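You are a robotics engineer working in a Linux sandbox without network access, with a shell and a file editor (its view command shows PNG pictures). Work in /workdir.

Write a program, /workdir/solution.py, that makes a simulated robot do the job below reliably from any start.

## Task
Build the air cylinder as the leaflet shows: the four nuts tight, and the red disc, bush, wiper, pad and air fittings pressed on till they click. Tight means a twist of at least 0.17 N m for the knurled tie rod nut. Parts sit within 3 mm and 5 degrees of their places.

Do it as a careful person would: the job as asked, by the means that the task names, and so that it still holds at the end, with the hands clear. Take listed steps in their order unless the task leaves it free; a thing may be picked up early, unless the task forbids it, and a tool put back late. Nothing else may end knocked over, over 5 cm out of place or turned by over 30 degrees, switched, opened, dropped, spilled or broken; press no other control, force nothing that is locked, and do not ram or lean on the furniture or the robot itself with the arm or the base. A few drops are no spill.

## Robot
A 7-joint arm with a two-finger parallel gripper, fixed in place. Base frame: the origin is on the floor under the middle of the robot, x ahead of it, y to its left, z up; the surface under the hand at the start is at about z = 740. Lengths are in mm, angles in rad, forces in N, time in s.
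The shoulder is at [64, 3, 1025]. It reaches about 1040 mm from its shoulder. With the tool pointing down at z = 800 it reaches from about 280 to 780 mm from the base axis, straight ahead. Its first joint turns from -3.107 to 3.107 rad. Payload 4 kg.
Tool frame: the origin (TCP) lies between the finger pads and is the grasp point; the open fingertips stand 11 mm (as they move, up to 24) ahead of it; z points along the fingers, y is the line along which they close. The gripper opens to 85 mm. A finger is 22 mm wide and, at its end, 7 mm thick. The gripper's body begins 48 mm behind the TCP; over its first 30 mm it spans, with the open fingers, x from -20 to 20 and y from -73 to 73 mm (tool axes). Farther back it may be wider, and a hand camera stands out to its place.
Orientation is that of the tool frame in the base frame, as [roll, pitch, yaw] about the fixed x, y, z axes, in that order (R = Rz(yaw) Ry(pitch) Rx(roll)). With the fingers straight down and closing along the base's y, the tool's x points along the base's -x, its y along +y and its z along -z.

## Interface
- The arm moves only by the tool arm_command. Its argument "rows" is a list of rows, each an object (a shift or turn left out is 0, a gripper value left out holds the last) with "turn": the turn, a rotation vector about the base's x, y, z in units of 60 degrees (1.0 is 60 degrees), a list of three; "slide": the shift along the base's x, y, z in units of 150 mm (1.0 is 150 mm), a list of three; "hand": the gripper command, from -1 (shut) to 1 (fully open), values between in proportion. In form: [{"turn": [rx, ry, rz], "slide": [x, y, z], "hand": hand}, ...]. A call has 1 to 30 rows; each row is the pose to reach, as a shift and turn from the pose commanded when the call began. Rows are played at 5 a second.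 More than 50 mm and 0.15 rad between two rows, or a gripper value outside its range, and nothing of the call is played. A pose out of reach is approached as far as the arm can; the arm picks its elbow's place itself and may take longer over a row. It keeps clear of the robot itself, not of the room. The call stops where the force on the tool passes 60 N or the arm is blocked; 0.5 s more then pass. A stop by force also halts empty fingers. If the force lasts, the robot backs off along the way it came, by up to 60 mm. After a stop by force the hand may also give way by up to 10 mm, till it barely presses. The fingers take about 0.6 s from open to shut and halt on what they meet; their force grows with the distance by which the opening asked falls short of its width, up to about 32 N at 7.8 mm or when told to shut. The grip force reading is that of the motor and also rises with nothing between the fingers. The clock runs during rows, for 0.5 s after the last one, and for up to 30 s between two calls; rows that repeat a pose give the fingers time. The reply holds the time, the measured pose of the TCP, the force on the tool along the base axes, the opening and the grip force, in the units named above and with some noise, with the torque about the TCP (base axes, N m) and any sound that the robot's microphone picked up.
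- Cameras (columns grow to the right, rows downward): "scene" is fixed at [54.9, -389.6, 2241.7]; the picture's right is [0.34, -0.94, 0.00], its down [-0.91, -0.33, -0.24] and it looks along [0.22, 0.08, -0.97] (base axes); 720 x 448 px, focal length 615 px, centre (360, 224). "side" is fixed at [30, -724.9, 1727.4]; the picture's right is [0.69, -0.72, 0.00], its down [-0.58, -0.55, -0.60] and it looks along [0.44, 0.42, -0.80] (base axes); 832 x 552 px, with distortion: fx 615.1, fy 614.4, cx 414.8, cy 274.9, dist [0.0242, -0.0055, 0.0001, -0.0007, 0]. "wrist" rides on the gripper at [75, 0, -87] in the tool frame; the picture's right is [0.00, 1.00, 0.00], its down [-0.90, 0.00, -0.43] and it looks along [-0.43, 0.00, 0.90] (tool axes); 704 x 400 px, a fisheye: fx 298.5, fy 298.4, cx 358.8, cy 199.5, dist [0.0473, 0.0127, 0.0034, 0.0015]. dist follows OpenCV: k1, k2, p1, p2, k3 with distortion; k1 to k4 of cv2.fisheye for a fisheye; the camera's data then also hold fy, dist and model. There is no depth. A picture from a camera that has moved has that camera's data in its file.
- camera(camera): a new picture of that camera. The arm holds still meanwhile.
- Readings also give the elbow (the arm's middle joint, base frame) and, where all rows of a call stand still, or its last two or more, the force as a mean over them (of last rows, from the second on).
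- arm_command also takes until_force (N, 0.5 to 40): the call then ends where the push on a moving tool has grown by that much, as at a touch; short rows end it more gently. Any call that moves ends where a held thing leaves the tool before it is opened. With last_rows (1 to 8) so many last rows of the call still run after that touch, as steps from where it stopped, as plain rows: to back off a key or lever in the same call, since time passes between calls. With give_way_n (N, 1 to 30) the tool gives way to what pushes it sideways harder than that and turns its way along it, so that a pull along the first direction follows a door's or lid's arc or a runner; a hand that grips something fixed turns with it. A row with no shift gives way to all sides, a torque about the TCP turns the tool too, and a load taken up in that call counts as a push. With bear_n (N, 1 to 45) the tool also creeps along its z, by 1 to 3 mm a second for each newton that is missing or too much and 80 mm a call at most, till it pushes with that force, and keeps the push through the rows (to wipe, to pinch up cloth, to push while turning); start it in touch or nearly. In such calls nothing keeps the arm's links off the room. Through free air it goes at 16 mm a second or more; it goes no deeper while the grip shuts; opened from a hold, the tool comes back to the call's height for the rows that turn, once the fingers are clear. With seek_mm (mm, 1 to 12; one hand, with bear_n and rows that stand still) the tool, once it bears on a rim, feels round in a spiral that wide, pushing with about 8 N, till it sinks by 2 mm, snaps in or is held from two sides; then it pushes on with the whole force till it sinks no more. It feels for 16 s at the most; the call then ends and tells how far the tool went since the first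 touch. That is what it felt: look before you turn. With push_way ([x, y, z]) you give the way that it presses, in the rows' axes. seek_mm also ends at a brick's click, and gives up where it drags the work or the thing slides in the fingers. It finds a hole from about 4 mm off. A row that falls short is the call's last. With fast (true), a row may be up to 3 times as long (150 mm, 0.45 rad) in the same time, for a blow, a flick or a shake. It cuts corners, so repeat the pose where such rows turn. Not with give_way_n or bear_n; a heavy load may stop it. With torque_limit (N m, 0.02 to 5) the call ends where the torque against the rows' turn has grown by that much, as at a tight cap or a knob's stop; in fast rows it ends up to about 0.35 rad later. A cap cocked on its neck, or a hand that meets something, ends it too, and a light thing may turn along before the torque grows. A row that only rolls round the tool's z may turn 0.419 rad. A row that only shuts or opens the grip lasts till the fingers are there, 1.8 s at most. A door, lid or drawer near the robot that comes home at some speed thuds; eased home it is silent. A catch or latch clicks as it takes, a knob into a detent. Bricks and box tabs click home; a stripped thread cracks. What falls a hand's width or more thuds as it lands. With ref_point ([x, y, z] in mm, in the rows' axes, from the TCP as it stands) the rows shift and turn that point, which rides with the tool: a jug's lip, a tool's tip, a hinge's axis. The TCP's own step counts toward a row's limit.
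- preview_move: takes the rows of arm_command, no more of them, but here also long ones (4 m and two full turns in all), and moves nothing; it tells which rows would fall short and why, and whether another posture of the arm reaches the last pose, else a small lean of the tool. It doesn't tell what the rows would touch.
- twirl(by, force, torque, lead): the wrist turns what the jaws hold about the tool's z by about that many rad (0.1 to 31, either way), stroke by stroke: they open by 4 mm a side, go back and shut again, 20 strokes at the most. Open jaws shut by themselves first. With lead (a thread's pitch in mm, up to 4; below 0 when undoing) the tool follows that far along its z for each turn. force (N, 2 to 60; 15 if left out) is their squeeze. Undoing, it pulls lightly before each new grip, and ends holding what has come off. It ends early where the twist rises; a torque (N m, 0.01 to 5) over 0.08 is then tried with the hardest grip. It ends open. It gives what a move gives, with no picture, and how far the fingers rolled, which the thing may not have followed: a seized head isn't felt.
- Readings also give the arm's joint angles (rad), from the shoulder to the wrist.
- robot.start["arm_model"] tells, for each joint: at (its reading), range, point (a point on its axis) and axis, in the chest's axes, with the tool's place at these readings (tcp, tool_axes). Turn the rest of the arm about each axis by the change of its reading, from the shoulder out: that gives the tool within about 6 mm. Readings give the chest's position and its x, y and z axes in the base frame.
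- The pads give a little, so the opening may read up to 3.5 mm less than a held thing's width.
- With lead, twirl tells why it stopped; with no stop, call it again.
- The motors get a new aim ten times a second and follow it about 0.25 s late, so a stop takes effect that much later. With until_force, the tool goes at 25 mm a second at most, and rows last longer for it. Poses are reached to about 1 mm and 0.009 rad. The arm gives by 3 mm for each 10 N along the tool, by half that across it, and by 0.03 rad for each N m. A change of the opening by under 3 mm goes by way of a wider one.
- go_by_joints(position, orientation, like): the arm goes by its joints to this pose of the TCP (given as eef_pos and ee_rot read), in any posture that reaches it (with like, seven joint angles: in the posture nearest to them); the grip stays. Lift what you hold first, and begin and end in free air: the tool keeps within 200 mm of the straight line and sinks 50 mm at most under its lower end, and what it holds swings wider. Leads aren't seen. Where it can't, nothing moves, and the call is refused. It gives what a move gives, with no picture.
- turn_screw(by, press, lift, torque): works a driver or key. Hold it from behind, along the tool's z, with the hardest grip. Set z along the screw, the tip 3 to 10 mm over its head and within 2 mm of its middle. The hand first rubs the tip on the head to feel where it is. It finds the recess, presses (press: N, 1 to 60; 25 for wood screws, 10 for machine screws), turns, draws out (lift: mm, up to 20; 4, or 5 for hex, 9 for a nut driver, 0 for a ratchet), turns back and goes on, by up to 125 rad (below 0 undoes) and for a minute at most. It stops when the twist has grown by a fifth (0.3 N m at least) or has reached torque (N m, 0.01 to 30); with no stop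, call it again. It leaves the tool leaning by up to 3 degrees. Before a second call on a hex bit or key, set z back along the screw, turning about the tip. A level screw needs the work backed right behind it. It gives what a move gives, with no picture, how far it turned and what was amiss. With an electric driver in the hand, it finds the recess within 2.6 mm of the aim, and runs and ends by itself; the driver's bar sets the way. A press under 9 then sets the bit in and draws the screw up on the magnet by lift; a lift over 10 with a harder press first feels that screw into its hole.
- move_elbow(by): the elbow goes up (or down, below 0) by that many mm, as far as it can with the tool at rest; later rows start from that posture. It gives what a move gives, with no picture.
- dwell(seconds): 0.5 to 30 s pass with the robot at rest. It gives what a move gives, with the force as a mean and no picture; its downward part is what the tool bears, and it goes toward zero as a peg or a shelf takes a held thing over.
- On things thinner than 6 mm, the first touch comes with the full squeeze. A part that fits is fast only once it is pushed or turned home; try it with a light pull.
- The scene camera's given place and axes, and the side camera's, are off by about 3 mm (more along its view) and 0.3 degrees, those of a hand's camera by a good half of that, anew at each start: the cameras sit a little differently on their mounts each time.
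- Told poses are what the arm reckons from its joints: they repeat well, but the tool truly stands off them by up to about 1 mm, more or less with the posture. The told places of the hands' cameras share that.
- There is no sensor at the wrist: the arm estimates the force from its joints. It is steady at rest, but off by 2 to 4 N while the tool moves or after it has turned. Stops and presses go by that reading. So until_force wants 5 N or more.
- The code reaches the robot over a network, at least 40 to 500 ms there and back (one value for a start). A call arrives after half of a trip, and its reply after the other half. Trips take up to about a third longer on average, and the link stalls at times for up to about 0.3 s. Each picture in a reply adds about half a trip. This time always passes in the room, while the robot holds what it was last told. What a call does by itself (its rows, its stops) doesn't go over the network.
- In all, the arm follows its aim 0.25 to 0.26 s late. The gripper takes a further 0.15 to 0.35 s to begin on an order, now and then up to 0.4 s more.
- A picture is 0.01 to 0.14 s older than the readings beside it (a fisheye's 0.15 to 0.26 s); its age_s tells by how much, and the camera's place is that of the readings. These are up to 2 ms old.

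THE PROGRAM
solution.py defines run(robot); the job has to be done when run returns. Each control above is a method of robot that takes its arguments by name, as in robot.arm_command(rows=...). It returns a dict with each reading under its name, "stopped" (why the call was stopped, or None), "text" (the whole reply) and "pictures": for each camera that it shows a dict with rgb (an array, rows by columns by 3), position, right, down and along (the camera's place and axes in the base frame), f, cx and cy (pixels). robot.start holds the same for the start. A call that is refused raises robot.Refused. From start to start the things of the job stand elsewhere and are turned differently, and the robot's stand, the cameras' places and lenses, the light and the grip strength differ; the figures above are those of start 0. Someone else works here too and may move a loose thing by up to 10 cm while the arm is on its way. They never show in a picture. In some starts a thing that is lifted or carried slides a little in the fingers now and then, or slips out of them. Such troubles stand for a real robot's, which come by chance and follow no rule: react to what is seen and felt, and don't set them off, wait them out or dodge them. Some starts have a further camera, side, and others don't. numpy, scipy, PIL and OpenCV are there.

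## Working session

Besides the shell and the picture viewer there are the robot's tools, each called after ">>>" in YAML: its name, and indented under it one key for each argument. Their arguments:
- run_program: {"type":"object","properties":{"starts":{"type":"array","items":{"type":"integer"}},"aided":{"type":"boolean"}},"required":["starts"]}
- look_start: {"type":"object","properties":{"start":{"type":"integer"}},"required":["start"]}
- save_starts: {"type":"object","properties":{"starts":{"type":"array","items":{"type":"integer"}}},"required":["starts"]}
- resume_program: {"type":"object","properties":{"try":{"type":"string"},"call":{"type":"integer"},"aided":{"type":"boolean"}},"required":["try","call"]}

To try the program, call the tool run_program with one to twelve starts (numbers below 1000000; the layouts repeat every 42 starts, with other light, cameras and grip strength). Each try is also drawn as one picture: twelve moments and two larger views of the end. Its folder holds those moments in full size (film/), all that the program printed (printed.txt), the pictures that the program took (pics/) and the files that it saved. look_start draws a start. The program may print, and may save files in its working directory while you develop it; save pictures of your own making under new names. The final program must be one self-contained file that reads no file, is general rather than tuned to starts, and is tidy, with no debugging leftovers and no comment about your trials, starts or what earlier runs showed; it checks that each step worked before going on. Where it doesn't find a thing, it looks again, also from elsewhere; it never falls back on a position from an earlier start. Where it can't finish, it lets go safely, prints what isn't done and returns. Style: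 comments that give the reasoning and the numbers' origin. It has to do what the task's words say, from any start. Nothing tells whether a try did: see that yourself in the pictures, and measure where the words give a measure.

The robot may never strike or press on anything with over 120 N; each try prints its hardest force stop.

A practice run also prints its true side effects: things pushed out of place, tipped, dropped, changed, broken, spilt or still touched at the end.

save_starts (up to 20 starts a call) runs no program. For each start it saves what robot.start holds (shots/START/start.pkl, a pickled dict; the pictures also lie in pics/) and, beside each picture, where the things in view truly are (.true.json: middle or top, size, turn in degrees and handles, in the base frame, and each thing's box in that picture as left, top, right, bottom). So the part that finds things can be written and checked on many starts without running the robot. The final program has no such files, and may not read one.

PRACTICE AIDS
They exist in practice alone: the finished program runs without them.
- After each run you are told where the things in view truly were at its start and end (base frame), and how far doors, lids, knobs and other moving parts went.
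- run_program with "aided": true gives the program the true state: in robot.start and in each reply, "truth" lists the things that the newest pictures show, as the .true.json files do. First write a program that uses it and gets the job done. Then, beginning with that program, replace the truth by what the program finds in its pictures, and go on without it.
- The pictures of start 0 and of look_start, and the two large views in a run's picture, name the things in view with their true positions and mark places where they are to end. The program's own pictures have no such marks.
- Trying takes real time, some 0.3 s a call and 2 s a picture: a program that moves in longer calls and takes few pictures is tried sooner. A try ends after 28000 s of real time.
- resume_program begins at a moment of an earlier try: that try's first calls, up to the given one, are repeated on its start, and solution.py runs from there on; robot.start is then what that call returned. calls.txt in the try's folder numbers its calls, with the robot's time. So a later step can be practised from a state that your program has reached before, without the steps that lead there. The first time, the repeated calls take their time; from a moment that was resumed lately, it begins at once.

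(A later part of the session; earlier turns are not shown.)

```bash
cd /workdir/dev; cat -n src/80_builder.py
```

```text
     1	# ---------------------------------------------------------------------------------------------
     2	# Building the cylinder
     3	# ---------------------------------------------------------------------------------------------
     4	
     5	class Step:
     6	    """One part's way into the cylinder. Heights are those of its foot over the bench: hover is
     7	    clear of all that it must pass, at entry the fit gets close, at release it is let go, and at
     8	    seat it is home. Parts that go deep down the rod are let go where the palm nearly meets the
     9	    rod's end, and slide the rest."""
    10	
    11	    def __init__(self, shape, hover, entry, release, seat, spot=(0, 0), pitches=(-0.1, 0.1),
    12	                 swerve=0):
    13	        self.shape, self.spot, self.pitches, self.swerve = shape, spot, pitches, swerve
    14	        self.hover, self.entry, self.release, self.seat = hover, entry, release, seat
    15	
    16	    def misfit(self, held, margin=0.0):
    17	        """0 if the part can be fitted as it is held, else the more, the worse the grip."""
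    18	        pitch = pitch_of(held)
    19	        if self.shape is HEAD and held.axes[0, 1] < -0.5:
    20	            return 0.1  # the camera would end toward the robot, where the last joint stops
    21	        if self.shape is ROD and held.into(UP * 17)[2] < ROD.tips - 3:
    22	            return 1.0  # held so low, the hand would meet the tie rods
    23	        return max(0, self.pitches[0] + margin - pitch, pitch + margin - self.pitches[1])
    24	
    25	
    26	# The leaflet's order. The rod's end is at 164, its shoulder at 149, the tie rods' ends at 131.
    27	INSIDE = [Step(SEAL, 140, 42, 35, 32), Step(ROD, 128, 42, 27, 27, pitches=(-1.2, 1.2)),
    28	          Step(BLUE, 174, 100, 96, 48), Step(BROWN, 174, 100, 96, 56), Step(RED, 174, 149, 96, 62),
    29	          Step(YELLOW, 174, 149, 95, 70), Step(BARREL, 174, 70, 45, 36), Step(HEAD, 174, 123, 94, 94)]
    30	NUTS = [Step(NUT, 140, 131, 125, 118, spot) for spot in TIE_RODS]
    31	# These are let go 4 mm short and then pressed home: the jolt of a click in a stiff grip can spring
    32	# the part below. The base's port is beside the head, so that fitting comes in aslant from outside.
    33	OUTSIDE = [Step(BUSH, 174, 149, 118, 114), Step(WIPER, 174, 149, 142, 138),
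    34	           Step(PAD, 174, 164, 155, 151), Step(FITTING, 130, 118, 112, 109, (0, -PORT), (-0.65, 0.65)),
    35	           Step(FITTING, 70, 32, 26, 23, (0, PORT), (0.28, 0.7), 25)]
    36	CLICKING = (RED, BUSH, WIPER, PAD, FITTING)
    37	SET_DOWN = (SEAL, ROD, HEAD, NUT)  # these are lowered until they are felt to rest
    38	
    39	
    40	class Builder(Handler):
    41	    """`way_out` is the place to which the hand goes back from its work on the cylinder. `holds`
    42	    keeps for each fitted part how it was gripped: the tool's pose, and its own in the tool."""
    43	
    44	    def __init__(self, robot):
    45	        super().__init__(robot)
    46	        self.way_out, self.holds, self.pulled_off = None, {}, set()
    47	        self.jobs = [(action, step) for action, steps in (
    48	            (self.fit, INSIDE + NUTS), (self.tighten, NUTS), (self.retighten, NUTS),
    49	            (self.fit, OUTSIDE)) for step in steps]
    50	
    51	    def build(self):
    52	        """Tries each job until it works, putting right what each setback leaves."""
    53	        failures, upset = Counter(), False
    54	        while self.jobs:
    55	            job = action, step = self.jobs[0]
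    56	            self.begin(action, step, upset)  # DEV
    57	            try:
    58	                if upset:
    59	                    self.recover(step)
    60	                action(step)
    61	                self.jobs.remove(job)
    62	                upset = False
    63	            except Setback as setback:
    64	                log('SETBACK', setback)  # DEV
    65	                failures[job] += 1
    66	                upset = True
    67	                if failures[job] == 10:
    68	                    raise
    69	
    70	    def recover(self, step):
    71	        """Finds out whether the part is still held. If it fell over its place, it may be on."""
    72	        self.set_opening(self.opening_asked)
    73	        if self.shape and self.opening < self.shape.width - 6:
    74	            here = self.tool.out(self.held.pos)
    75	            back = self.picked_at - here  # a slip is told up to a second late
    76	            self.lost_at = here + unit(back) * min(norm(back) / 2, 140) * (self.way_out is None)
    77	            self.withdraw()
    78	            over = norm(self.place(step, 0).into(here)[:2]) < 30
    79	            if over and (self.turn_rod(0) if step.shape is ROD else self.inspect(step, 0.45)):
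    80	                self.lost_at = None
    81	                self.note_built(step)
    82	        self.back_out()
    83	        self.tidy_posture()
    84	
    85	    def note_built(self, step):
    86	        self.bench.built[step] = Item(step.shape, self.place(step, step.seat), [])
    87	
    88	    def fit(self, step):
    89	        """Puts a part in and sees to it that it is home. The click tells that, or the height at
    90	        which it was felt to stop; what has slid or been screwed down is looked at."""
    91	        shape = step.shape
    92	        if step not in self.bench.built:
    93	            self.fetch(step)
    94	            self.insert(step)
    95	            self.note_built(step)
    96	            if shape is NUT:
    97	                self.run_down(step, step.release)
    98	            self.withdraw()
    99	            if shape in (SEAL, ROD, HEAD):
   100	                return
   101	            if self.loose() and not self.pops:
   102	                self.press_home(step, 0)
   103	        for attempt in range(8):
   104	            self.withdraw()
   105	            if self.pops:
   106	                self.undo()
   107	            if shape in CLICKING and not self.loose():
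   108	                return
   109	            # What is threaded on the rod can't have got away, so a poor likeness will do for it.
   110	            off = self.inspect(step, 0.25 if shape.bore else 0.45)
   111	            if off is None and not shape.bore:
   112	                self.lost_at = self.bench.built.pop(step).middle
   113	                raise Setback(f"the {shape.name} has fallen off")
   114	            if shape not in CLICKING and (off is None or is_home(off)):
   115	                return
   116	            if shape in (BLUE, BROWN):
   117	                self.coax_ring(step, off, attempt % 2 == 1)
   118	            elif shape is NUT:
   119	                self.reach_nut(step, step.seat + off.pos[2])
   120	                self.run_down(step, step.seat + off.pos[2])
   121	            else:
   122	                self.press_home(step, attempt + 1)
   123	        raise Setback(f"the {shape.name} does not go home")
   124	
   125	    def fetch(self, step):
   126	        """Gets the part into the fingers as the step needs it. One that is far off or lies on its
   127	        side is first moved to a handier place."""
   128	        for _ in range(5):
   129	            if not self.shape:
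   130	                self.tidy_posture()
   131	                self.pick(self.locate(step.shape), step.misfit)
   132	            if not step.misfit(self.held):
   133	                return
   134	            self.put_down()
   135	        raise Setback(f"no fitting grip was found on the {step.shape.name}")
   136	
   137	    def place(self, step, height):
   138	        """The part's pose on its way in. The head's lug points away from the base's."""
   139	        return self.bench.fixture * Pose([*step.spot, height], rot(-UP * np.pi / 2))
   140	
   141	    def choose_yaw(self, step):
   142	        """The hand's yaw for putting a part in: square to the fixture, between the tie rods."""
   143	        if not step.shape.round:
   144	            return 0
   145	
   146	        def cost(yaw):
   147	            tool = self.carrying(step, step.release, yaw)
   148	            reach = self.posture(self.carrying(step, step.hover, yaw)) is not None
   149	            return (self.hand_cost(tool, [step.shape.width + PLAY], self.bench.solids(), 30)
   150	                    + 0.1 * self.turning(tool) if reach else np.inf)
   151	        yaws = heading(self.bench.fixture.axes[:, 0]) + np.pi / 2 * np.arange(-1, 3)
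   152	        yaw = min(yaws, key=cost)
   153	        if cost(yaw) == np.inf:
   154	            self.put_down()
   155	            raise Setback(f"the {step.shape.name} can't be put in as it is held")
   156	        return yaw
   157	
   158	    def carrying(self, step, height, yaw):
   159	        """The tool's pose that has the held part upright at this height over its place."""
   160	        place = self.place(step, height)
   161	        tool = place * self.held.inverse()
   162	        return tool.turned(UP * (yaw - yaw_and_lean(tool.axes)[0]) * step.shape.round, place.pos)
   163	
   164	    def foot(self):
   165	        return self.tool.out(self.held.pos)[2] - self.bench.z
   166	
   167	    def insert(self, step):
   168	        """Lowers the held part into its place. Where it meets a rim, the hand feels round."""
   169	        yaw, snaps = self.choose_yaw(step), self.snaps
   170	        aside = self.bench.fixture.axes[:, 1] * step.swerve
   171	        self.way_out = None
   172	        self.travel(self.carrying(step, step.hover, yaw).shifted(aside))
   173	        self.check_hold()
   174	        if step.misfit(self.held):
   175	            raise Setback(f"the {step.shape.name} has turned in the fingers")
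   176	        self.way_out = self.aim.pos
   177	        self.move(self.carrying(step, step.hover - 3, yaw).shifted(aside))
   178	        above = self.carrying(step, step.entry + 3, yaw)
   179	        if not self.touch(above):
   180	            self.settle(above)
   181	        goal = self.carrying(step, step.release - 5 * (step.shape in SET_DOWN), yaw)
   182	        self.touch(goal, step=3)
   183	        for force in (6, 6, 6, 9, 12, 12):
   184	            log('  foot %.1f' % self.foot(), self.place(step, 0).into(self.tool.out(self.held.pos))[:2])  # DEV
   185	            if self.opening < step.shape.width - 6:
   186	                raise Setback(f"the {step.shape.name} slipped out of the fingers")
   187	            if self.snaps > snaps or self.foot() < step.release + 2.5:
   188	                self.holds[step] = self.tool.shifted(UP * (step.seat - self.foot())), self.held
   189	                return
   190	            if not self.feel_for_hole(goal.axes):
   191	                break
   192	            self.touch(Pose(at_height(self.tool.pos, goal.pos[2]), goal.axes), force, 3)
   193	        self.move(self.carrying(step, max(self.foot(), step.entry) + 5, yaw), 10)
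   194	        self.back_out()
   195	        self.put_down()  # a new grip may be truer
   196	        raise Setback(f"the {step.shape.name} does not go in")
   197	
   198	    def back_out(self):
   199	        if self.way_out is not None:
   200	            self.move(Pose(self.way_out, self.aim.axes), 25)
   201	            self.way_out = None
   202	
   203	    def withdraw(self):
   204	        if self.shape:
   205	            self.let_go()
   206	        self.back_out()
   207	
   208	    def reach_nut(self, step, foot):
   209	        self.tidy_posture()
   210	        pos = self.place(step, foot + NUT.tips + tip_ahead(NUT.width)).pos
   211	        pose = Pose(pos, hand_axes(self.bearing(pos) + 2.6))
   212	        self.travel(pose.backed(25), NUT.width + 8)
   213	        self.way_out = self.aim.pos
   214	        if self.touch(pose):
   215	            self.withdraw()
   216	            raise Setback("the fingers did not get round a nut")
   217	
   218	    def run_down(self, step, foot):
   219	        """Spins a nut down until it just meets the head. Tightened alone, it would tilt the head.
   220	        The strokes use nearly all of the last joint's range; the thread's pitch is 1.25 mm."""
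   221	        pos, yaw = self.aim.pos, self.coordinates(self.aim)[3]
   222	        first, last = self.bearing(pos) + vec(2.85, -2.85)
   223	        sink = 1.25 / (2 * np.pi)
   224	        left = (min(foot, step.release) - step.seat) / sink
   225	        self.shape = self.held = None
   226	        while left > 0.3:
   227	            self.set_opening(NUT.width - 10)
   228	            if self.opening < NUT.width - 4:
   229	                self.set_opening(NUT.width + 7)
   230	                break
   231	            turn = np.clip(yaw - last, 0, left)
   232	            self.spin([Pose(pos - UP * sink * a, hand_axes(yaw - a))
   233	                       for a in np.linspace(0, turn, int(turn / 0.42) + 2)[1:]])
   234	            pos, yaw, left = pos - UP * sink * turn, yaw - turn, left - turn
   235	            self.set_opening(NUT.width + 7)
   236	            if left > 0.3:
   237	                back = min(first - yaw, left)
   238	                self.spin([Pose(pos, hand_axes(yaw + a))
   239	                           for a in np.linspace(0, back, int(back / 0.42) + 2)[1:]])
   240	                yaw += back
   241	
   242	    def spin(self, poses):
   243	        if not self.play(poses + poses[-1:], fast=True):
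   244	            self.set_opening(NUT.width + 7)
   245	            raise Setback("the wrist did not get round")
   246	
   247	    def tighten(self, step):
   248	        """Turns a nut until the wrist feels 0.19 N m. A weak grip slips at little more, and may
   249	        do so before that is felt; three goes are more than the thread has left."""
   250	        for _ in range(3):
   251	            self.reach_nut(step, step.seat)
   252	            self.twirl(by=7, force=60, torque=0.19, lead=1.25)
   253	            tight = "rose to the torque" in self.stopped
   254	            self.withdraw()
   255	            if tight:
   256	                return
   257	        print("A nut is down and was turned with the hardest grip, but its twist was not felt.")
   258	
   259	    def retighten(self, step):
   260	        """Each nut takes some load off those before it, so all are gone over again, with the
   261	        hardest grip, until the fingers slip on the knurl."""
   262	        self.reach_nut(step, step.seat)
   263	        self.set_opening(0)
   264	        gripped = abs(self.opening - NUT.width) < 3.5
   265	        self.play(self.line(self.aim.turned(-1.2 * UP, self.aim.pos)))
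   266	        self.set_opening(NUT.width + 8)
   267	        self.withdraw()
   268	        if not gripped:
   269	            raise Setback("the fingers did not get hold of a nut")
   270	
   271	    def fingertips(self, step):
   272	        """The poses, and the opening, with which the fingertips rest on a part that is home. They
   273	        stand astride the rod. Deep down they lean out over a tie rod, so that the palm passes
   274	        the rod's end; at the base's port they lean away from the head."""
   275	        shape, poses = step.shape, []
   276	        opening = max(21, 2 * shape.bore - 2) if shape.bore else 0
   277	        ways, lean, out = np.arange(4) * np.pi / 2, 0, 0
   278	        if shape in (RED, YELLOW):
   279	            ways, lean, out, opening = ways + np.pi / 4, 0.5, 11, 22
   280	        elif step.swerve:
   281	            ways, lean, out = [np.pi / 2], 0.4, 3
   282	        for way in ways:
   283	            for side in (1, -1) if lean else (1,):
   284	                axes = hand_axes(way + np.pi * (side < 0), [0, side * lean, 0])
   285	                top = vec(*step.spot, step.seat + shape.height) + out * level(way)
   286	                corner = axes @ [11 * side * bool(lean), 0, tip_ahead(opening)]
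   287	                poses.append(self.bench.fixture * Pose(top - corner, axes))
   288	        poses = [p for p in poses if all(self.posture(p.backed(b)) is not None for b in (0, 90))]
   289	        return sorted(poses, key=self.turning), opening
   290	
   291	    def press_home(self, step, attempt):
   292	        """Presses on a part from above, harder and harder if a click is to come."""
   293	        if step.shape is WIPER and step in self.pulled_off:
   294	            # A loose bush may hang on the wiper, and it clicks only if it is pushed itself.
   295	            self.pulled_off.remove(step)
   296	            self.grip_again(OUTSIDE[0])
   297	            self.touch(self.aim.shifted(-6 * UP), 8, 2)
   298	            self.withdraw()
   299	            if self.pops or not self.loose():
   300	                return
   301	        poses, opening = self.fingertips(step)
   302	        if not poses:
   303	            raise Defeat(f"the {step.shape.name} is out of reach for pressing")
   304	        pose = poses[attempt % len(poses)]
   305	        self.travel(pose.backed(45), opening)
   306	        self.settle(pose.backed(45))
   307	        self.way_out = self.aim.pos
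   308	        self.touch(pose.shifted(UP * 4))
   309	        for force in (8, 14, 24) if step.shape in CLICKING else (8,):
   310	            self.touch(pose.shifted(-UP * 0.7 * force), force, 2)  # the arm gives 0.6 mm per N
   311	            log('  pressed', force, (self.tool.pos - pose.pos))  # DEV
   312	            if self.pops or not self.loose():
   313	                break
   314	        self.play([pose.shifted(UP * 4)])
   315	
   316	    def loose(self):
   317	        """How many of the parts that must click are in their places but not fast."""
   318	        return max(0, sum(step.shape in CLICKING for step in self.bench.built) - self.snaps + self.pops)
   319	
   320	    def undo(self):
   321	        """A part that has sprung loose looks as before, and clicks again only once it has been
   322	        right off. So the parts are pulled off, the last first, until one comes without a pop."""
   323	        for step in OUTSIDE[::-1]:
   324	            if step in self.bench.built and self.loose():
   325	                if self.shape:
   326	                    self.put_down()
   327	                self.pull_off(step)
   328	        if self.loose():
   329	            print("Not done: the red disc may have sprung loose, and is out of reach.")
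   330	        self.snaps, self.pops = self.snaps - self.pops + self.loose(), 0
   331	        raise Setback("a part keeps springing loose")
   332	
   333	    def grip_again(self, step):
   334	        grip, held = self.holds[step]
   335	        away = grip.shifted(self.bench.fixture.axes @ [0, step.swerve, step.hover - step.seat])
   336	        self.travel(away, step.shape.width + PLAY)
   337	        self.way_out = away.pos
   338	        self.touch(grip.shifted(UP * 15))
   339	        self.settle(grip.shifted(UP * 15))
   340	        self.touch(grip.shifted(UP * 1.5))  # clear of the part below
   341	        self.set_opening(step.shape.width - 14)
   342	        self.shape, self.held, self.picked_at = step.shape, held.backed(1.5), grip.pos
   343	
   344	    def pull_off(self, step):
   345	        self.grip_again(step)
   346	        del self.bench.built[step]
   347	        self.pulled_off.add(step)
   348	        if (self.fit, step) not in self.jobs:
   349	            self.jobs.insert(0, (self.fit, step))
   350	        self.move(self.aim.shifted(UP * (step.entry + 3 - step.seat)), 4)
   351	        self.back_out()
   352	
   353	    def seen_on_cylinder(self, step, views, least):
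   354	        """The part's pose relative to its seat, or None if it isn't on the cylinder."""
   355	        shape, seat = step.shape, self.place(step, step.seat)
   356	        top = step.seat + shape.height
   357	        posts = [(spot, 4.5, 131) for spot in TIE_RODS] + [((0, 0), 8.5, 164)] * (step.seat > 32)
   358	        for view in views:
   359	            for spot, radius, end in posts:
   360	                if end > top:
   361	                    view.hide(self.bench.fixture.out(np.r_[circle(radius, top, spot)[0],
   362	                                                           circle(radius, end, spot)[0]]))
   363	        guess = best_guess(shape, [seat], np.outer(np.arange(step.hover - step.seat), UP), views, True)
   364	        if shape in (BLUE, BROWN):
   365	            tilted = [seat.turned(level(a + np.pi / 2) * tilt, seat.pos).shifted(level(a) * out)
   366	                      for a in np.arange(12) * np.pi / 6 for tilt, out in ((0.3, 1.5), (0.35, 4), (0, 5))]
   367	            guess = best_guess(shape, [guess] + tilted, np.outer(range(0, 13, 2), UP), views, True)
   368	            pose = refine(shape, guess, views, (3, 3, 3), 0.1)
   369	        else:
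   370	            pose = refine(shape, guess, views, (0.5, 0.5, 5), 0.02)
   371	        score = likeness(shape, pose, views, cluttered=True)[0]
   372	        log('  seen', shape.name, len(views), seat.into(pose.pos), 'tilt %.1f' % np.degrees(angle_between(pose.axis, UP)), 's %.2f' % score)  # DEV
   373	        return pose.shifted(-seat.pos) if score > least else None
   374	
   375	    def inspect(self, step, least):
   376	        """Looks for the part on the cylinder; unless it is plainly home, from two sides."""
   377	        views = [self.look()]
   378	        off = self.seen_on_cylinder(step, views, least)
   379	        if off is None or not is_home(off):
   380	            yaw = self.coordinates(self.aim)[3]
   381	            yaw -= np.pi / 2 * np.sign(yaw - self.bearing(self.aim.pos))
   382	            self.travel(Pose(self.place(step, 215).pos, hand_axes(yaw)), 70)
   383	            off = self.seen_on_cylinder(step, views + [self.look()], least)
   384	        return off
   385	
   386	    def leaning_tips(self, side, radius, height, edge):
   387	        """The pose for reaching down beside the rod from the fixture's +y or -y side: the shut
   388	        fingers lean so that the palm passes the rod's end. It puts the tips' lowest edge (-1) or
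   389	        their innermost (1) at that radius and height."""
   390	        axes = hand_axes(0, [-0.64 * side, 0, 0])
   391	        point = axes @ [0, 7 * side * edge, tip_ahead(0)]
   392	        return self.bench.fixture * Pose(vec(0, side * radius, height) - point, axes)
   393	
   394	    def turn_rod(self, turn):
   395	        """Turns the rod by its end, and tells whether it was there. Among the tie rods, touch is
   396	        surer than sight for that."""
   397	        grip = self.bench.fixture * Pose(UP * 158, hand_axes(-turn))
   398	        self.travel(grip.backed(45), ROD.width + PLAY)
   399	        there = not self.touch(grip)
   400	        if there:
   401	            self.set_opening(ROD.width - 8)
   402	            there = self.opening > ROD.width - 5
   403	            self.move(grip.turned(UP * turn, grip.pos))
   404	            self.set_opening(ROD.width + PLAY)
   405	        self.move(self.aim.backed(45))
   406	        return there
   407	
   408	    def coax_ring(self, step, off, press):
   409	        """A ring that falls onto the piston's hub may hang there askew. The rod is turned so that
   410	        the side that juts out faces a gap between the tie rods, and that side is pushed in;
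   411	        or else the high side opposite is pressed down."""
   412	        shape, fixture = step.shape, self.bench.fixture
   413	        way = fixture.axes.T @ (off.out(UP * shape.height / 2) + 6 * off.axis)
   414	        side = np.sign(way[1])
   415	        turn = wrap(side * np.pi / 2 - heading(way))
   416	        if abs(turn) > 0.25:
   417	            self.turn_rod(turn)
   418	        if press:
   419	            end = self.leaning_tips(-side, 20, step.seat + shape.height - 2, -1)
   420	            start = end.shifted(UP * 24)
   421	        else:
   422	            rim = off.out(UP * shape.height / 2)[2] - shape.radius * norm(off.axis[:2])
   423	            end = self.leaning_tips(side, shape.radius - 1.5, step.seat + max(rim, 3), 1)
   424	            start = end.shifted(fixture.axes[:, 1] * side * 12)
   425	        self.travel(start.backed(50), 0)
   426	        self.move(start.backed(10), 20)
   427	        self.touch(start)
   428	        self.touch(end)
   429	        self.follow(self.line(start) + self.line(start.backed(50), start=start))
   430	        self.travel(fixture * Pose(UP * 205, hand_axes(0)), 70)
   431	
   432	    def stand_back(self):
   433	        """Puts down whatever is still held, if need be on the spot, and takes the hand clear."""
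   434	        try:
   435	            if self.shape:
   436	                self.back_out()
   437	                self.put_down()
   438	        except (Setback, Defeat):
   439	            self.way_out = self.aim.pos
   440	            self.touch(Pose(at_height(self.aim.pos, self.bench.z), self.aim.axes))
   441	        self.withdraw()
   442	        bearing = self.bearing(self.tool.pos)
   443	        self.travel(Pose(self.polar(bearing, 400, BENCH + 340), hand_axes(bearing)), 85)
   444	
   445	
   446	def is_home(off):
   447	    return norm(off.pos[:2]) < 2 and off.pos[2] < 3 and angle_between(off.axis, UP) < 0.18
   448	
   449	
   450	def run(robot):
   451	    builder = Builder(robot)
   452	    try:
   453	        builder.get_bearings()
   454	        builder.build()
   455	    except (Setback, Defeat) as trouble:
   456	        print(f"Stopped: {trouble}.")
   457	        left = Counter(f"{action.__name__} {step.shape.name}" for action, step in builder.jobs)
   458	        print("Not done: " + ", ".join(f"{job} ({count})" for job, count in left.items()) + ".")
   459	    try:
   460	        if builder.bench:
   461	            builder.stand_back()
   462	    except (Setback, Defeat) as trouble:
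   463	        print(f"The hand could not be taken clear: {trouble}.")
```

```bash
cd /workdir/dev; cat -n src/45_shapes.py; cat d1.py d2.py ed.py
```

```text
     1	# ---------------------------------------------------------------------------------------------
     2	# The parts' shapes, and fitting them to pictures
     3	# ---------------------------------------------------------------------------------------------
     4	
     5	def circle(radius, z, centre=(0, 0)):
     6	    """Points and tangents round a level circle."""
     7	    angles = np.linspace(0, 2 * np.pi, int(16 + 1.3 * radius), endpoint=False)
     8	    return level(angles) * radius + vec(*centre, z), level(angles + np.pi / 2)
     9	
    10	
    11	def stretch(a, b):
    12	    """Points and tangents along a straight edge, short of its corners."""
    13	    count = int(norm(b - a) / 4) + 1
    14	    return a + np.outer((np.arange(count) + 0.5) / count, b - a), np.tile(unit(b - a), (count, 1))
    15	
    16	
    17	class Shape:
    18	    """A turned part as it is to be fitted: bands (top, radius, colour of the faces, colour of
    19	    the side) from its foot at z = 0 up. Polished sides mirror the room and have no colour.
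    20	    grip is the band that the fingers hold; tips is the height of their ends then."""
    21	
    22	    round = True
    23	
    24	    def __init__(self, name, bands, bore, grip, tips, count=1):
    25	        self.name, self.bore, self.tips, self.count = name, bore, tips, count
    26	        self.bands = [(low, *band) for low, band in zip([0] + [b[0] for b in bands], bands)]
    27	        self.height = bands[-1][0]
    28	        self.radius = max(band[1] for band in bands)
    29	        self.grip, self.width = self.bands[grip][:2], 2 * bands[grip][1]
    30	        self.balance = np.average([(low + top) / 2 for low, top, *_ in self.bands], weights=[
    31	            (top - low) * (r * r - bore * bore) for low, top, r, _, _ in self.bands])
    32	        self.flat = self.height < 10
    33	        self.stubby = self.round and 10 < self.height < 40  # it may land any way up
    34	        self.cloud = np.concatenate([circle(radius, z)[0] for low, top, radius, _, _ in self.bands
    35	                                     for z in np.linspace(low, top, int((top - low) / 8) + 2)])
    36	
    37	    def hollow(self, radius):
    38	        """The bore in the band with this radius. Rings are chamfered alike inside and outside."""
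    39	        return self.bore + (self.radius - radius) * self.flat
    40	
    41	    def edges(self, eye):
    42	        found = []
    43	        for low, top, radius, _, _ in self.bands:
    44	            found += [circle(r, z) for r in (radius, self.hollow(radius)) for z in (low, top) if r]
    45	            if norm(eye[:2]) > 1.5 * radius:
    46	                for side in (1, -1):
    47	                    p = radius * level(heading(eye) + side * np.arccos(radius / norm(eye[:2])))
    48	                    found.append(stretch(p + UP * low, p + UP * top))
    49	        return found
    50	
    51	    def surfaces(self, eye, rays, shrink):
    52	        """Per surface: the distance along each ray, whether the ray meets it, and its colour."""
    53	        a, b = np.sum(rays[:, :2] ** 2, 1) + 1e-12, rays[:, :2] @ eye[:2]
    54	        for low, top, radius, face, side in self.bands:
    55	            bore = self.bore and self.hollow(radius) + shrink
    56	            low, top, radius = low + shrink, top - shrink, radius - shrink
    57	            for z in (low, top):
    58	                t = (z - eye[2]) / (rays[:, 2] + 1e-12)
    59	                r = norm(eye[:2] + rays[:, :2] * t[:, None])
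    60	                yield t, (r <= radius) & (r >= bore), face
    61	            for r, sign, colour in ((radius, -1, side), (bore, 1, side if self.flat else "")):
    62	                root = b * b - a * (eye[:2] @ eye[:2] - r * r)
    63	                t = (sign * np.sqrt(np.maximum(root, 0)) - b) / a
    64	                z = eye[2] + t * rays[:, 2]
    65	                yield t, (root > 0) & (z > low) & (z < top), colour
    66	
    67	    def cast(self, eye, points, shrink=0.0):
    68	        """Distance and colour ("air" for none) of what is first met toward each point."""
    69	        depth, seen = np.full(len(points), np.inf), np.full(len(points), "air", "U6")
    70	        for t, met, colour in self.surfaces(eye, unit(points - eye), shrink):
    71	            nearer = met & (t > 0) & (t < depth)
    72	            depth[nearer], seen[nearer] = t[nearer], colour
    73	        return depth, seen
    74	
    75	    def outline(self, eye):
    76	        """The edges seen from eye: points, the way across each, the colours ahead and behind."""
    77	        points, along = map(np.concatenate, zip(*self.edges(eye)))
    78	        across = unit(np.cross(along, points - eye))
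    79	        keep = self.cast(eye, points, 0.1)[0] > norm(points - eye) - 0.05
    80	        points, across = points[keep], across[keep]
    81	        return (points, across, self.cast(eye, points + 1.2 * across)[1],
    82	                self.cast(eye, points - 1.2 * across)[1])
    83	
    84	    def when_lying(self, colours):
    85	        """On its side, brass has dark stripes, and steel mirrors the ceiling in its flanks and
    86	        the mat in its faces."""
    87	        polished = not all(band[4] for band in self.bands)
    88	        changes = {"yellow": "brass", **({"": "light", "light": ""} if polished else {"": "brass"})}
    89	        return np.select([colours == old for old in changes], list(changes.values()), colours)
    90	
    91	    def lowest(self, axis):
    92	        """Height of the lowest point over the origin when the part's axis points this way."""
    93	        sine = np.hypot(axis[0], axis[1])
    94	        return min(z * axis[2] - radius * sine for low, top, radius, _, _ in self.bands
    95	                   for z in (low, top))
    96	
    97	    def resting(self, spot, axis=UP):
    98	        """The pose with this axis in which its middle is over spot and it rests at that height."""
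    99	        return standing(at_height(spot - axis * self.height / 2, spot[2] - self.lowest(axis)), axis)
   100	
   101	    def attitudes(self):
   102	        """Its axis in each way that it can rest: upright, on its side, on its head."""
   103	        if self is SEAL or not self.round:
   104	            return [UP]
   105	        if self.flat:
   106	            return [UP, vec(1, 0, 0)]
   107	        lying = min((vec(np.sin(a), 0, np.cos(a)) for a in np.radians(np.arange(65, 106))),
   108	                    key=lambda axis: self.balance * axis[2] - self.lowest(axis))
   109	        return [UP, lying] + [-UP] * self.stubby
   110	
   111	    def solids(self, pose):
   112	        return [Solid(pose, [radius], low, top) for low, top, radius, _, _ in self.bands]
   113	
   114	
   115	class Cord(Shape):
   116	    """An O-ring: its outline runs at the cord's radius from its middle circle."""
   117	
   118	    def outline(self, eye):
   119	        half = self.height / 2
   120	        middle, along = circle(self.radius - half, half)
   121	        across = unit(np.cross(along, middle - eye))
   122	        across = np.r_[across, -across]
   123	        return (np.r_[middle, middle] - half * across, across, np.full(len(across), "black"),
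   124	                np.full(len(across), "air"))
   125	
   126	
   127	class Plate(Shape):
   128	    """A level face with holes, given by its corners; bands may stand on it."""
   129	
   130	    round = False
   131	
   132	    def __init__(self, corners, holes, face, *arguments):
   133	        super().__init__(*arguments)
   134	        self.corners, self.holes, self.face = np.array(corners, float), holes, face
   135	        self.cloud = np.concatenate([points for points, _ in self.edges(UP)] + [self.cloud])
   136	
   137	    def edges(self, eye):
   138	        corners = [at_height(c, self.face) for c in self.corners]
   139	        return (super().edges(eye) + [circle(r, self.face, (x, y)) for x, y, r in self.holes]
   140	                + [stretch(a, b) for a, b in zip(corners, corners[1:] + corners[:1])])
   141	
   142	    def surfaces(self, eye, rays, shrink):
   143	        yield from super().surfaces(eye, rays, shrink)
   144	        t = (self.face - shrink - eye[2]) / (rays[:, 2] + 1e-12)
   145	        x, y = (eye[:2] + rays[:, :2] * t[:, None]).T
   146	        met = np.zeros(len(t), bool)
   147	        for a, b in zip(self.corners, np.roll(self.corners, 1, 0)):
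   148	            met ^= ((a[1] > y) != (b[1] > y)) & (x < a[0])  # all edges run along x or y
   149	        for hole_x, hole_y, r in self.holes:
   150	            met &= np.hypot(x - hole_x, y - hole_y) > r
   151	        yield t, met, "light"
   152	
   153	    def solids(self, pose):
   154	        return super().solids(pose) + [Solid(pose, (40, 40), 6, self.face),
   155	                                       Solid(pose * Pose([55, 0, 0]), (15, 13), 6, self.face)]
   156	
   157	
   158	def ring(name, colour, outside, bore, height, chamfer=1):
   159	    narrow = outside / 2 - chamfer
   160	    bands = [(chamfer, narrow), (height - chamfer, outside / 2), (height, narrow)]
   161	    return Shape(name, [(*band, colour, colour) for band in bands], bore / 2, 1, 0.8)
   162	
   163	
   164	TIE_RODS = [(30, 30), (-30, -30), (30, -30), (-30, 30)]  # crosswise, the order of tightening
   165	PORT = 58.0  # from the cylinder's axis to the port in either lug
   166	
   167	SEAL = Cord("barrel seal", [(4, 29, "black", "black")], 25, 0, 0.2)
   168	ROD = Shape("piston rod", [(15, 6, "", ""), (21, 24.5, "light", ""), (33, 13.8, "light", ""),
   169	                           (122, 8, "", ""), (137, 4.8, "light", "")], 0, 3, 97)
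   170	BLUE = ring("piston seal", "blue", 49, 28.2, 8)
   171	BROWN = ring("sensor ring", "brown", 46, 28.8, 6, 0.7)
   172	RED = ring("retaining disc", "red", 49, 16.4, 8, 1.5)
   173	YELLOW = ring("cushion ring", "yellow", 34, 16.6, 6, 0.8)
   174	BARREL = Shape("cylinder barrel", [(64, 28, "light", "")], 25, 0, 54)
   175	HEAD = Plate([(-40, -40), (40, -40), (40, -13), (70, -13), (70, 13), (40, 13), (40, 40), (-40, 40)],
   176	             [(x, y, 4.7) for x, y in TIE_RODS] + [(PORT, 0, 5.2), (0, 0, 11)], 24,
   177	             "cylinder head", [(24, 16.7, "", ""), (36, 16.7, "light", "light")], 12, 1, 25.5)
   178	NUT = Shape("tie rod nut", [(9, 8.2, "black", "black"), (22.6, 12, "black", "black")], 0, 1, 14.5, 4)
   179	BUSH = Shape("rod bush", [(16, 10.8, "yellow", "yellow"), (24, 14, "yellow", "yellow")], 8.3, 1, 17)
   180	WIPER = ring("rod wiper ring", "green", 27.4, 16.8, 8, 1.8)
   181	PAD = Shape("pressure pad", [(18, 13.5, "black", "black"), (24, 20, "light", "light")], 0, 1, 12)
   182	FITTING = Shape("air fitting", [(9, 4.5, "yellow", "yellow"), (16, 7.8, "", ""), (25, 7, "", ""),
   183	                                (29, 6.5, "bluish", "bluish")], 0, 2, 17, 2)
   184	FITTING.balance = 15  # its upper end is light, so it lies level on its hexagon
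   185	
   186	
   187	def seen_outline(shape, pose, view):
   188	    """A part's outline in a view, and how far inside each edge its colour begins. Lying, its
   189	    polished sides mirror the ceiling only where they face upward."""
   190	    points, across, *sides = shape.outline(pose.into(view.pos))
   191	    inset = np.zeros(len(points))
   192	    if abs(pose.axis[2]) < 0.5:
   193	        flank = (abs(across[:, 2]) < 0.02) & ((sides[0] == "") != (sides[1] == ""))
   194	        inset = 0.3 * norm(points[:, :2]) * flank
   195	        sides = [shape.when_lying(side) for side in sides]
   196	    return points, across, inset, *sides
   197	
   198	
   199	def likeness(shape, pose, views, shifts=np.zeros((1, 3)), cluttered=False):
   200	    """For each shift of the pose, how well (up to 1) the part's colours end at its outline.
   201	    Before a cluttered ground, which may have the same colour, a step in brightness will do."""
   202	    total, seen, count = np.zeros(len(shifts)), np.zeros(len(shifts)), 0
   203	    for view in views:
   204	        points, across, inset, ahead, behind = seen_outline(shape, pose, view)
   205	        step = max(1.0, 1.4 * norm(view.pos - pose.pos) / view.focal[0])  # past the blur
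   206	        for colour in (set(ahead) | set(behind)) & set(COLOURS):
   207	            side = (ahead == colour).astype(float) - (behind == colour)
   208	            own = side != 0
   209	            if own.any():
   210	                inside, outside = (
   211	                    view.project(pose.out((points + across * (side * by)[:, None])[own])
   212	                                 + shifts[:, None]) for by in (step + inset, -step))
   213	                clear = view.sees(inside) * view.sees(outside)
   214	                ends = 1 - view.shows(colour, outside)
   215	                if cluttered:
   216	                    contrast = norm(sample(view.rgb, inside) - sample(view.rgb, outside))
   217	                    ends = np.maximum(ends, 0.8 * ramp(contrast, 20, 70))
   218	                total += np.sum(clear * view.shows(colour, inside) * ends, 1)
   219	                seen += clear.sum(1)
   220	                count += own.sum()
   221	    return total / np.maximum(seen, 0.4 * count + 1e-9)
   222	
   223	
   224	def best_guess(shape, guesses, shifts, views, cluttered=False):
   225	    scores = np.array([likeness(shape, guess, views, shifts, cluttered) for guess in guesses])
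   226	    guess, shift = np.unravel_index(scores.argmax(), scores.shape)
   227	    return guesses[guess].shifted(shifts[shift])
   228	
   229	
   230	def trace_edges(shape, pose, view, reach):
   231	    """Seeks each edge of the outline within reach pixels. Gives the part's points, where they
   232	    are seen, the direction across the edge (out of the part), and how clear the edge is."""
   233	    points, across, _, ahead, behind = seen_outline(shape, pose, view)
   234	    swap = ~np.isin(behind, list(COLOURS))
   235	    across = np.where(swap[:, None], -across, across)
   236	    inner, outer = np.where(swap, ahead, behind), np.where(swap, behind, ahead)
   237	    uv = view.project(pose.out(points))
   238	    normal = unit(view.project(pose.out(points + 0.1 * across)) - uv)
   239	    steps = np.arange(-reach - 1, reach + 1.01, 0.25)
   240	    line = uv[:, None] + steps[:, None] * normal[:, None]
   241	    slope = norm(ndimage.gaussian_filter1d(sample(view.rgb, line), 2.5, 1, order=1, mode="nearest"))
   242	    liking = np.tile(np.exp(-(steps / reach) ** 2), (len(uv), 1))
   243	    for colour in set(inner) & set(COLOURS):
   244	        own = (inner == colour) & (outer != colour)
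   245	        shift = 1.5 * normal[own, None]
   246	        liking[own] *= 0.15 + ramp(view.shows(colour, line[own] - shift)
   247	                                   - view.shows(colour, line[own] + shift), 0, 0.7)
   248	    peaks = (slope[:, 4:-4] >= slope[:, 3:-5]) & (slope[:, 4:-4] > slope[:, 5:-3])
   249	    merit = (slope * liking)[:, 4:-4] * peaks
   250	    best, rows = merit.argmax(1) + 4, np.arange(len(uv))
   251	    before, peak, after = (slope[rows, best + k] for k in (-1, 0, 1))
   252	    offset = steps[best] + 0.125 * (after - before) / np.maximum(2 * peak - before - after, 1e-6)
   253	    weight = ramp(merit.max(1), 0.3, 2.0) * view.sees(line[:, 0]) * view.sees(line[:, -1])
   254	    weight *= np.where(np.isin(inner, list(COLOURS)) & (inner != outer), 1.0, 0.25)
   255	    keep = weight > 0.05
   256	    return points[keep], (uv + offset[:, None] * normal)[keep], normal[keep], weight[keep]
   257	
   258	
   259	def refine(shape, pose, views, spread=(20, 20, 20), tilt=1.0, reaches=(4, 2.5, 1.5),
   260	           axes=np.eye(3)):
   261	    """Fits a pose to the edges in the views. spread (mm, along the axes) and tilt (rad) tell how
   262	    far it may be off. Chamfers and blur make outlines a little thinner; that is fitted along."""
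   263	    middle = pose.out(UP * shape.height / 2)
   264	    known = vec(*spread, *np.broadcast_to(tilt, 2), 1e-3 if shape.round else 1.0, 0.5)
   265	
   266	    def moved(x):
   267	        return pose.turned(pose.axes @ x[3:6], middle).shifted(axes @ x[:3])
   268	
   269	    def misses(x):
   270	        at, found = moved(x), []
   271	        for view, (points, uv, normal, weight) in zip(views, traces):
   272	            miss = np.sum((view.project(at.out(points)) - uv) * normal, 1) + x[6]
   273	            found.append(weight * miss / np.sqrt(0.25 + miss * miss))  # stray edges count little
   274	        return np.concatenate(found + [x / known])
   275	
   276	    x = np.zeros(7)
   277	    for reach in reaches:
   278	        traces = [trace_edges(shape, moved(x), view, reach) for view in views]
   279	        x = least_squares(misses, x, x_scale=np.minimum(known, [1, 1, 1, .05, .05, .05, 1]),
   280	                          max_nfev=15).x
   281	    return moved(x)
   282	
   283	
from h6 import *
import re
def after_drop(run,job):
    j=[x for x in re.split(r'\n(?=JOB)',open('/workdir/runs/%s/log.txt'%run).read()) if x.startswith('JOB %d '%job)][0]; j=j[j.index('DROP'):]
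    return [int(n) for n in re.findall(r'#(\d+) pic',j)],j
def PV(run,n):
    f='/workdir/runs/%s/p%04d.png'%(run,n); return lv(f,pickle.load(open(f[:-4]+'.pkl','rb'))['mount'])
def BE(run,k):
    b=D(); from h6 import _restore; _restore(b,'/workdir/runs/%s/state%02d.pkl'%(run,k)); return b.bench
CASES={'bush':('041_start27',20,BUSH,(442,245,753)),'blue':('041_start29',2,BLUE,(485,411,751)),'fit':('041_start30',24,FITTING,(510,-113,757)),'seal':('041_start22',0,SEAL,(544,-20,769)),'seal2':('041_start1',0,SEAL,(451,349,810)),'barrel':('041_start5',6,BARREL,(424,30,833))}
if __name__=='__main__':
    ims=[]
    for k,(run,job,sh,c) in CASES.items():
        N,j=after_drop(run,job); print(k,re.findall(r'   find %s (.*)'%sh.name,j)[:4],re.findall(r'  recheck .* (tilt.*)',j)[:3])
        V=[PV(run,n) for n in N[:8]]; V=[v for v in V if v.sees(v.project(vec(*c)))]; v=min(V,key=lambda v:norm(v.pos-c))
        h=int(50*300/norm(v.pos-c)); ims.append(cv2.resize(draw(v,[],vec(*c),h,150/h),(300,300)))
    Image.fromarray(np.vstack([np.hstack(ims[:3]),np.hstack(ims[3:])])).save('/tmp/b.png')
from d1 import *
def crop(v,c,mm=40,mask=None):
    h=int(mm*300/norm(v.pos-c)); u=v.project(vec(*c)).astype(int)
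    im=v.rgb if mask is None else np.dstack([v.colours[mask]]*3)
    im=cv2.copyMakeBorder(im,200,200,200,200,0)[u[1]+200-h:u[1]+200+h,u[0]+200-h:u[0]+200+h]
    return cv2.resize(im,(240,240),interpolation=cv2.INTER_CUBIC)
def near_views(run,job,c,n=3,first=60):
    N,j=after_drop(run,job); V=[(k,PV(run,k)) for k in N[:first]]; V=[(k,v) for k,v in V if v.sees(v.project(vec(*c)))]
    return sorted(V,key=lambda kv:norm(kv[1].pos-c))[:n]
if __name__=='__main__':
    rows=[]
    for run,job,c,col in (('041_start27',9,(511,275,752),'black'),('041_start27',20,(442,245,753),'yellow')):
        V=near_views(run,job,c,4,12); print([k for k,_ in V])
        rows+=[np.hstack([crop(v,c) for _,v in V]),np.hstack([crop(v,c,mask=col) for _,v in V])]
    Image.fromarray(np.vstack(rows)).save('/tmp/b.png')
def sub(f,a,b):
    f='/workdir/dev/'+f; s=open(f).read(); assert s.count(a)==1,(f,a,s.count(a)); open(f,'w').write(s.replace(a,b))
def between(f,a,b,new):
    f='/workdir/dev/'+f; s=open(f).read(); i=s.index(a); j=s.index(b,i) if b else len(s); open(f,'w').write(s[:i]+new+s[j:])
G,V,A,S,C,F,B,H,U=['src/'+n+'.py' for n in '10_geom 20_view 30_arm 45_shapes 50_chart 55_fixture 60_bench 70_handler 80_builder'.split()]
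```

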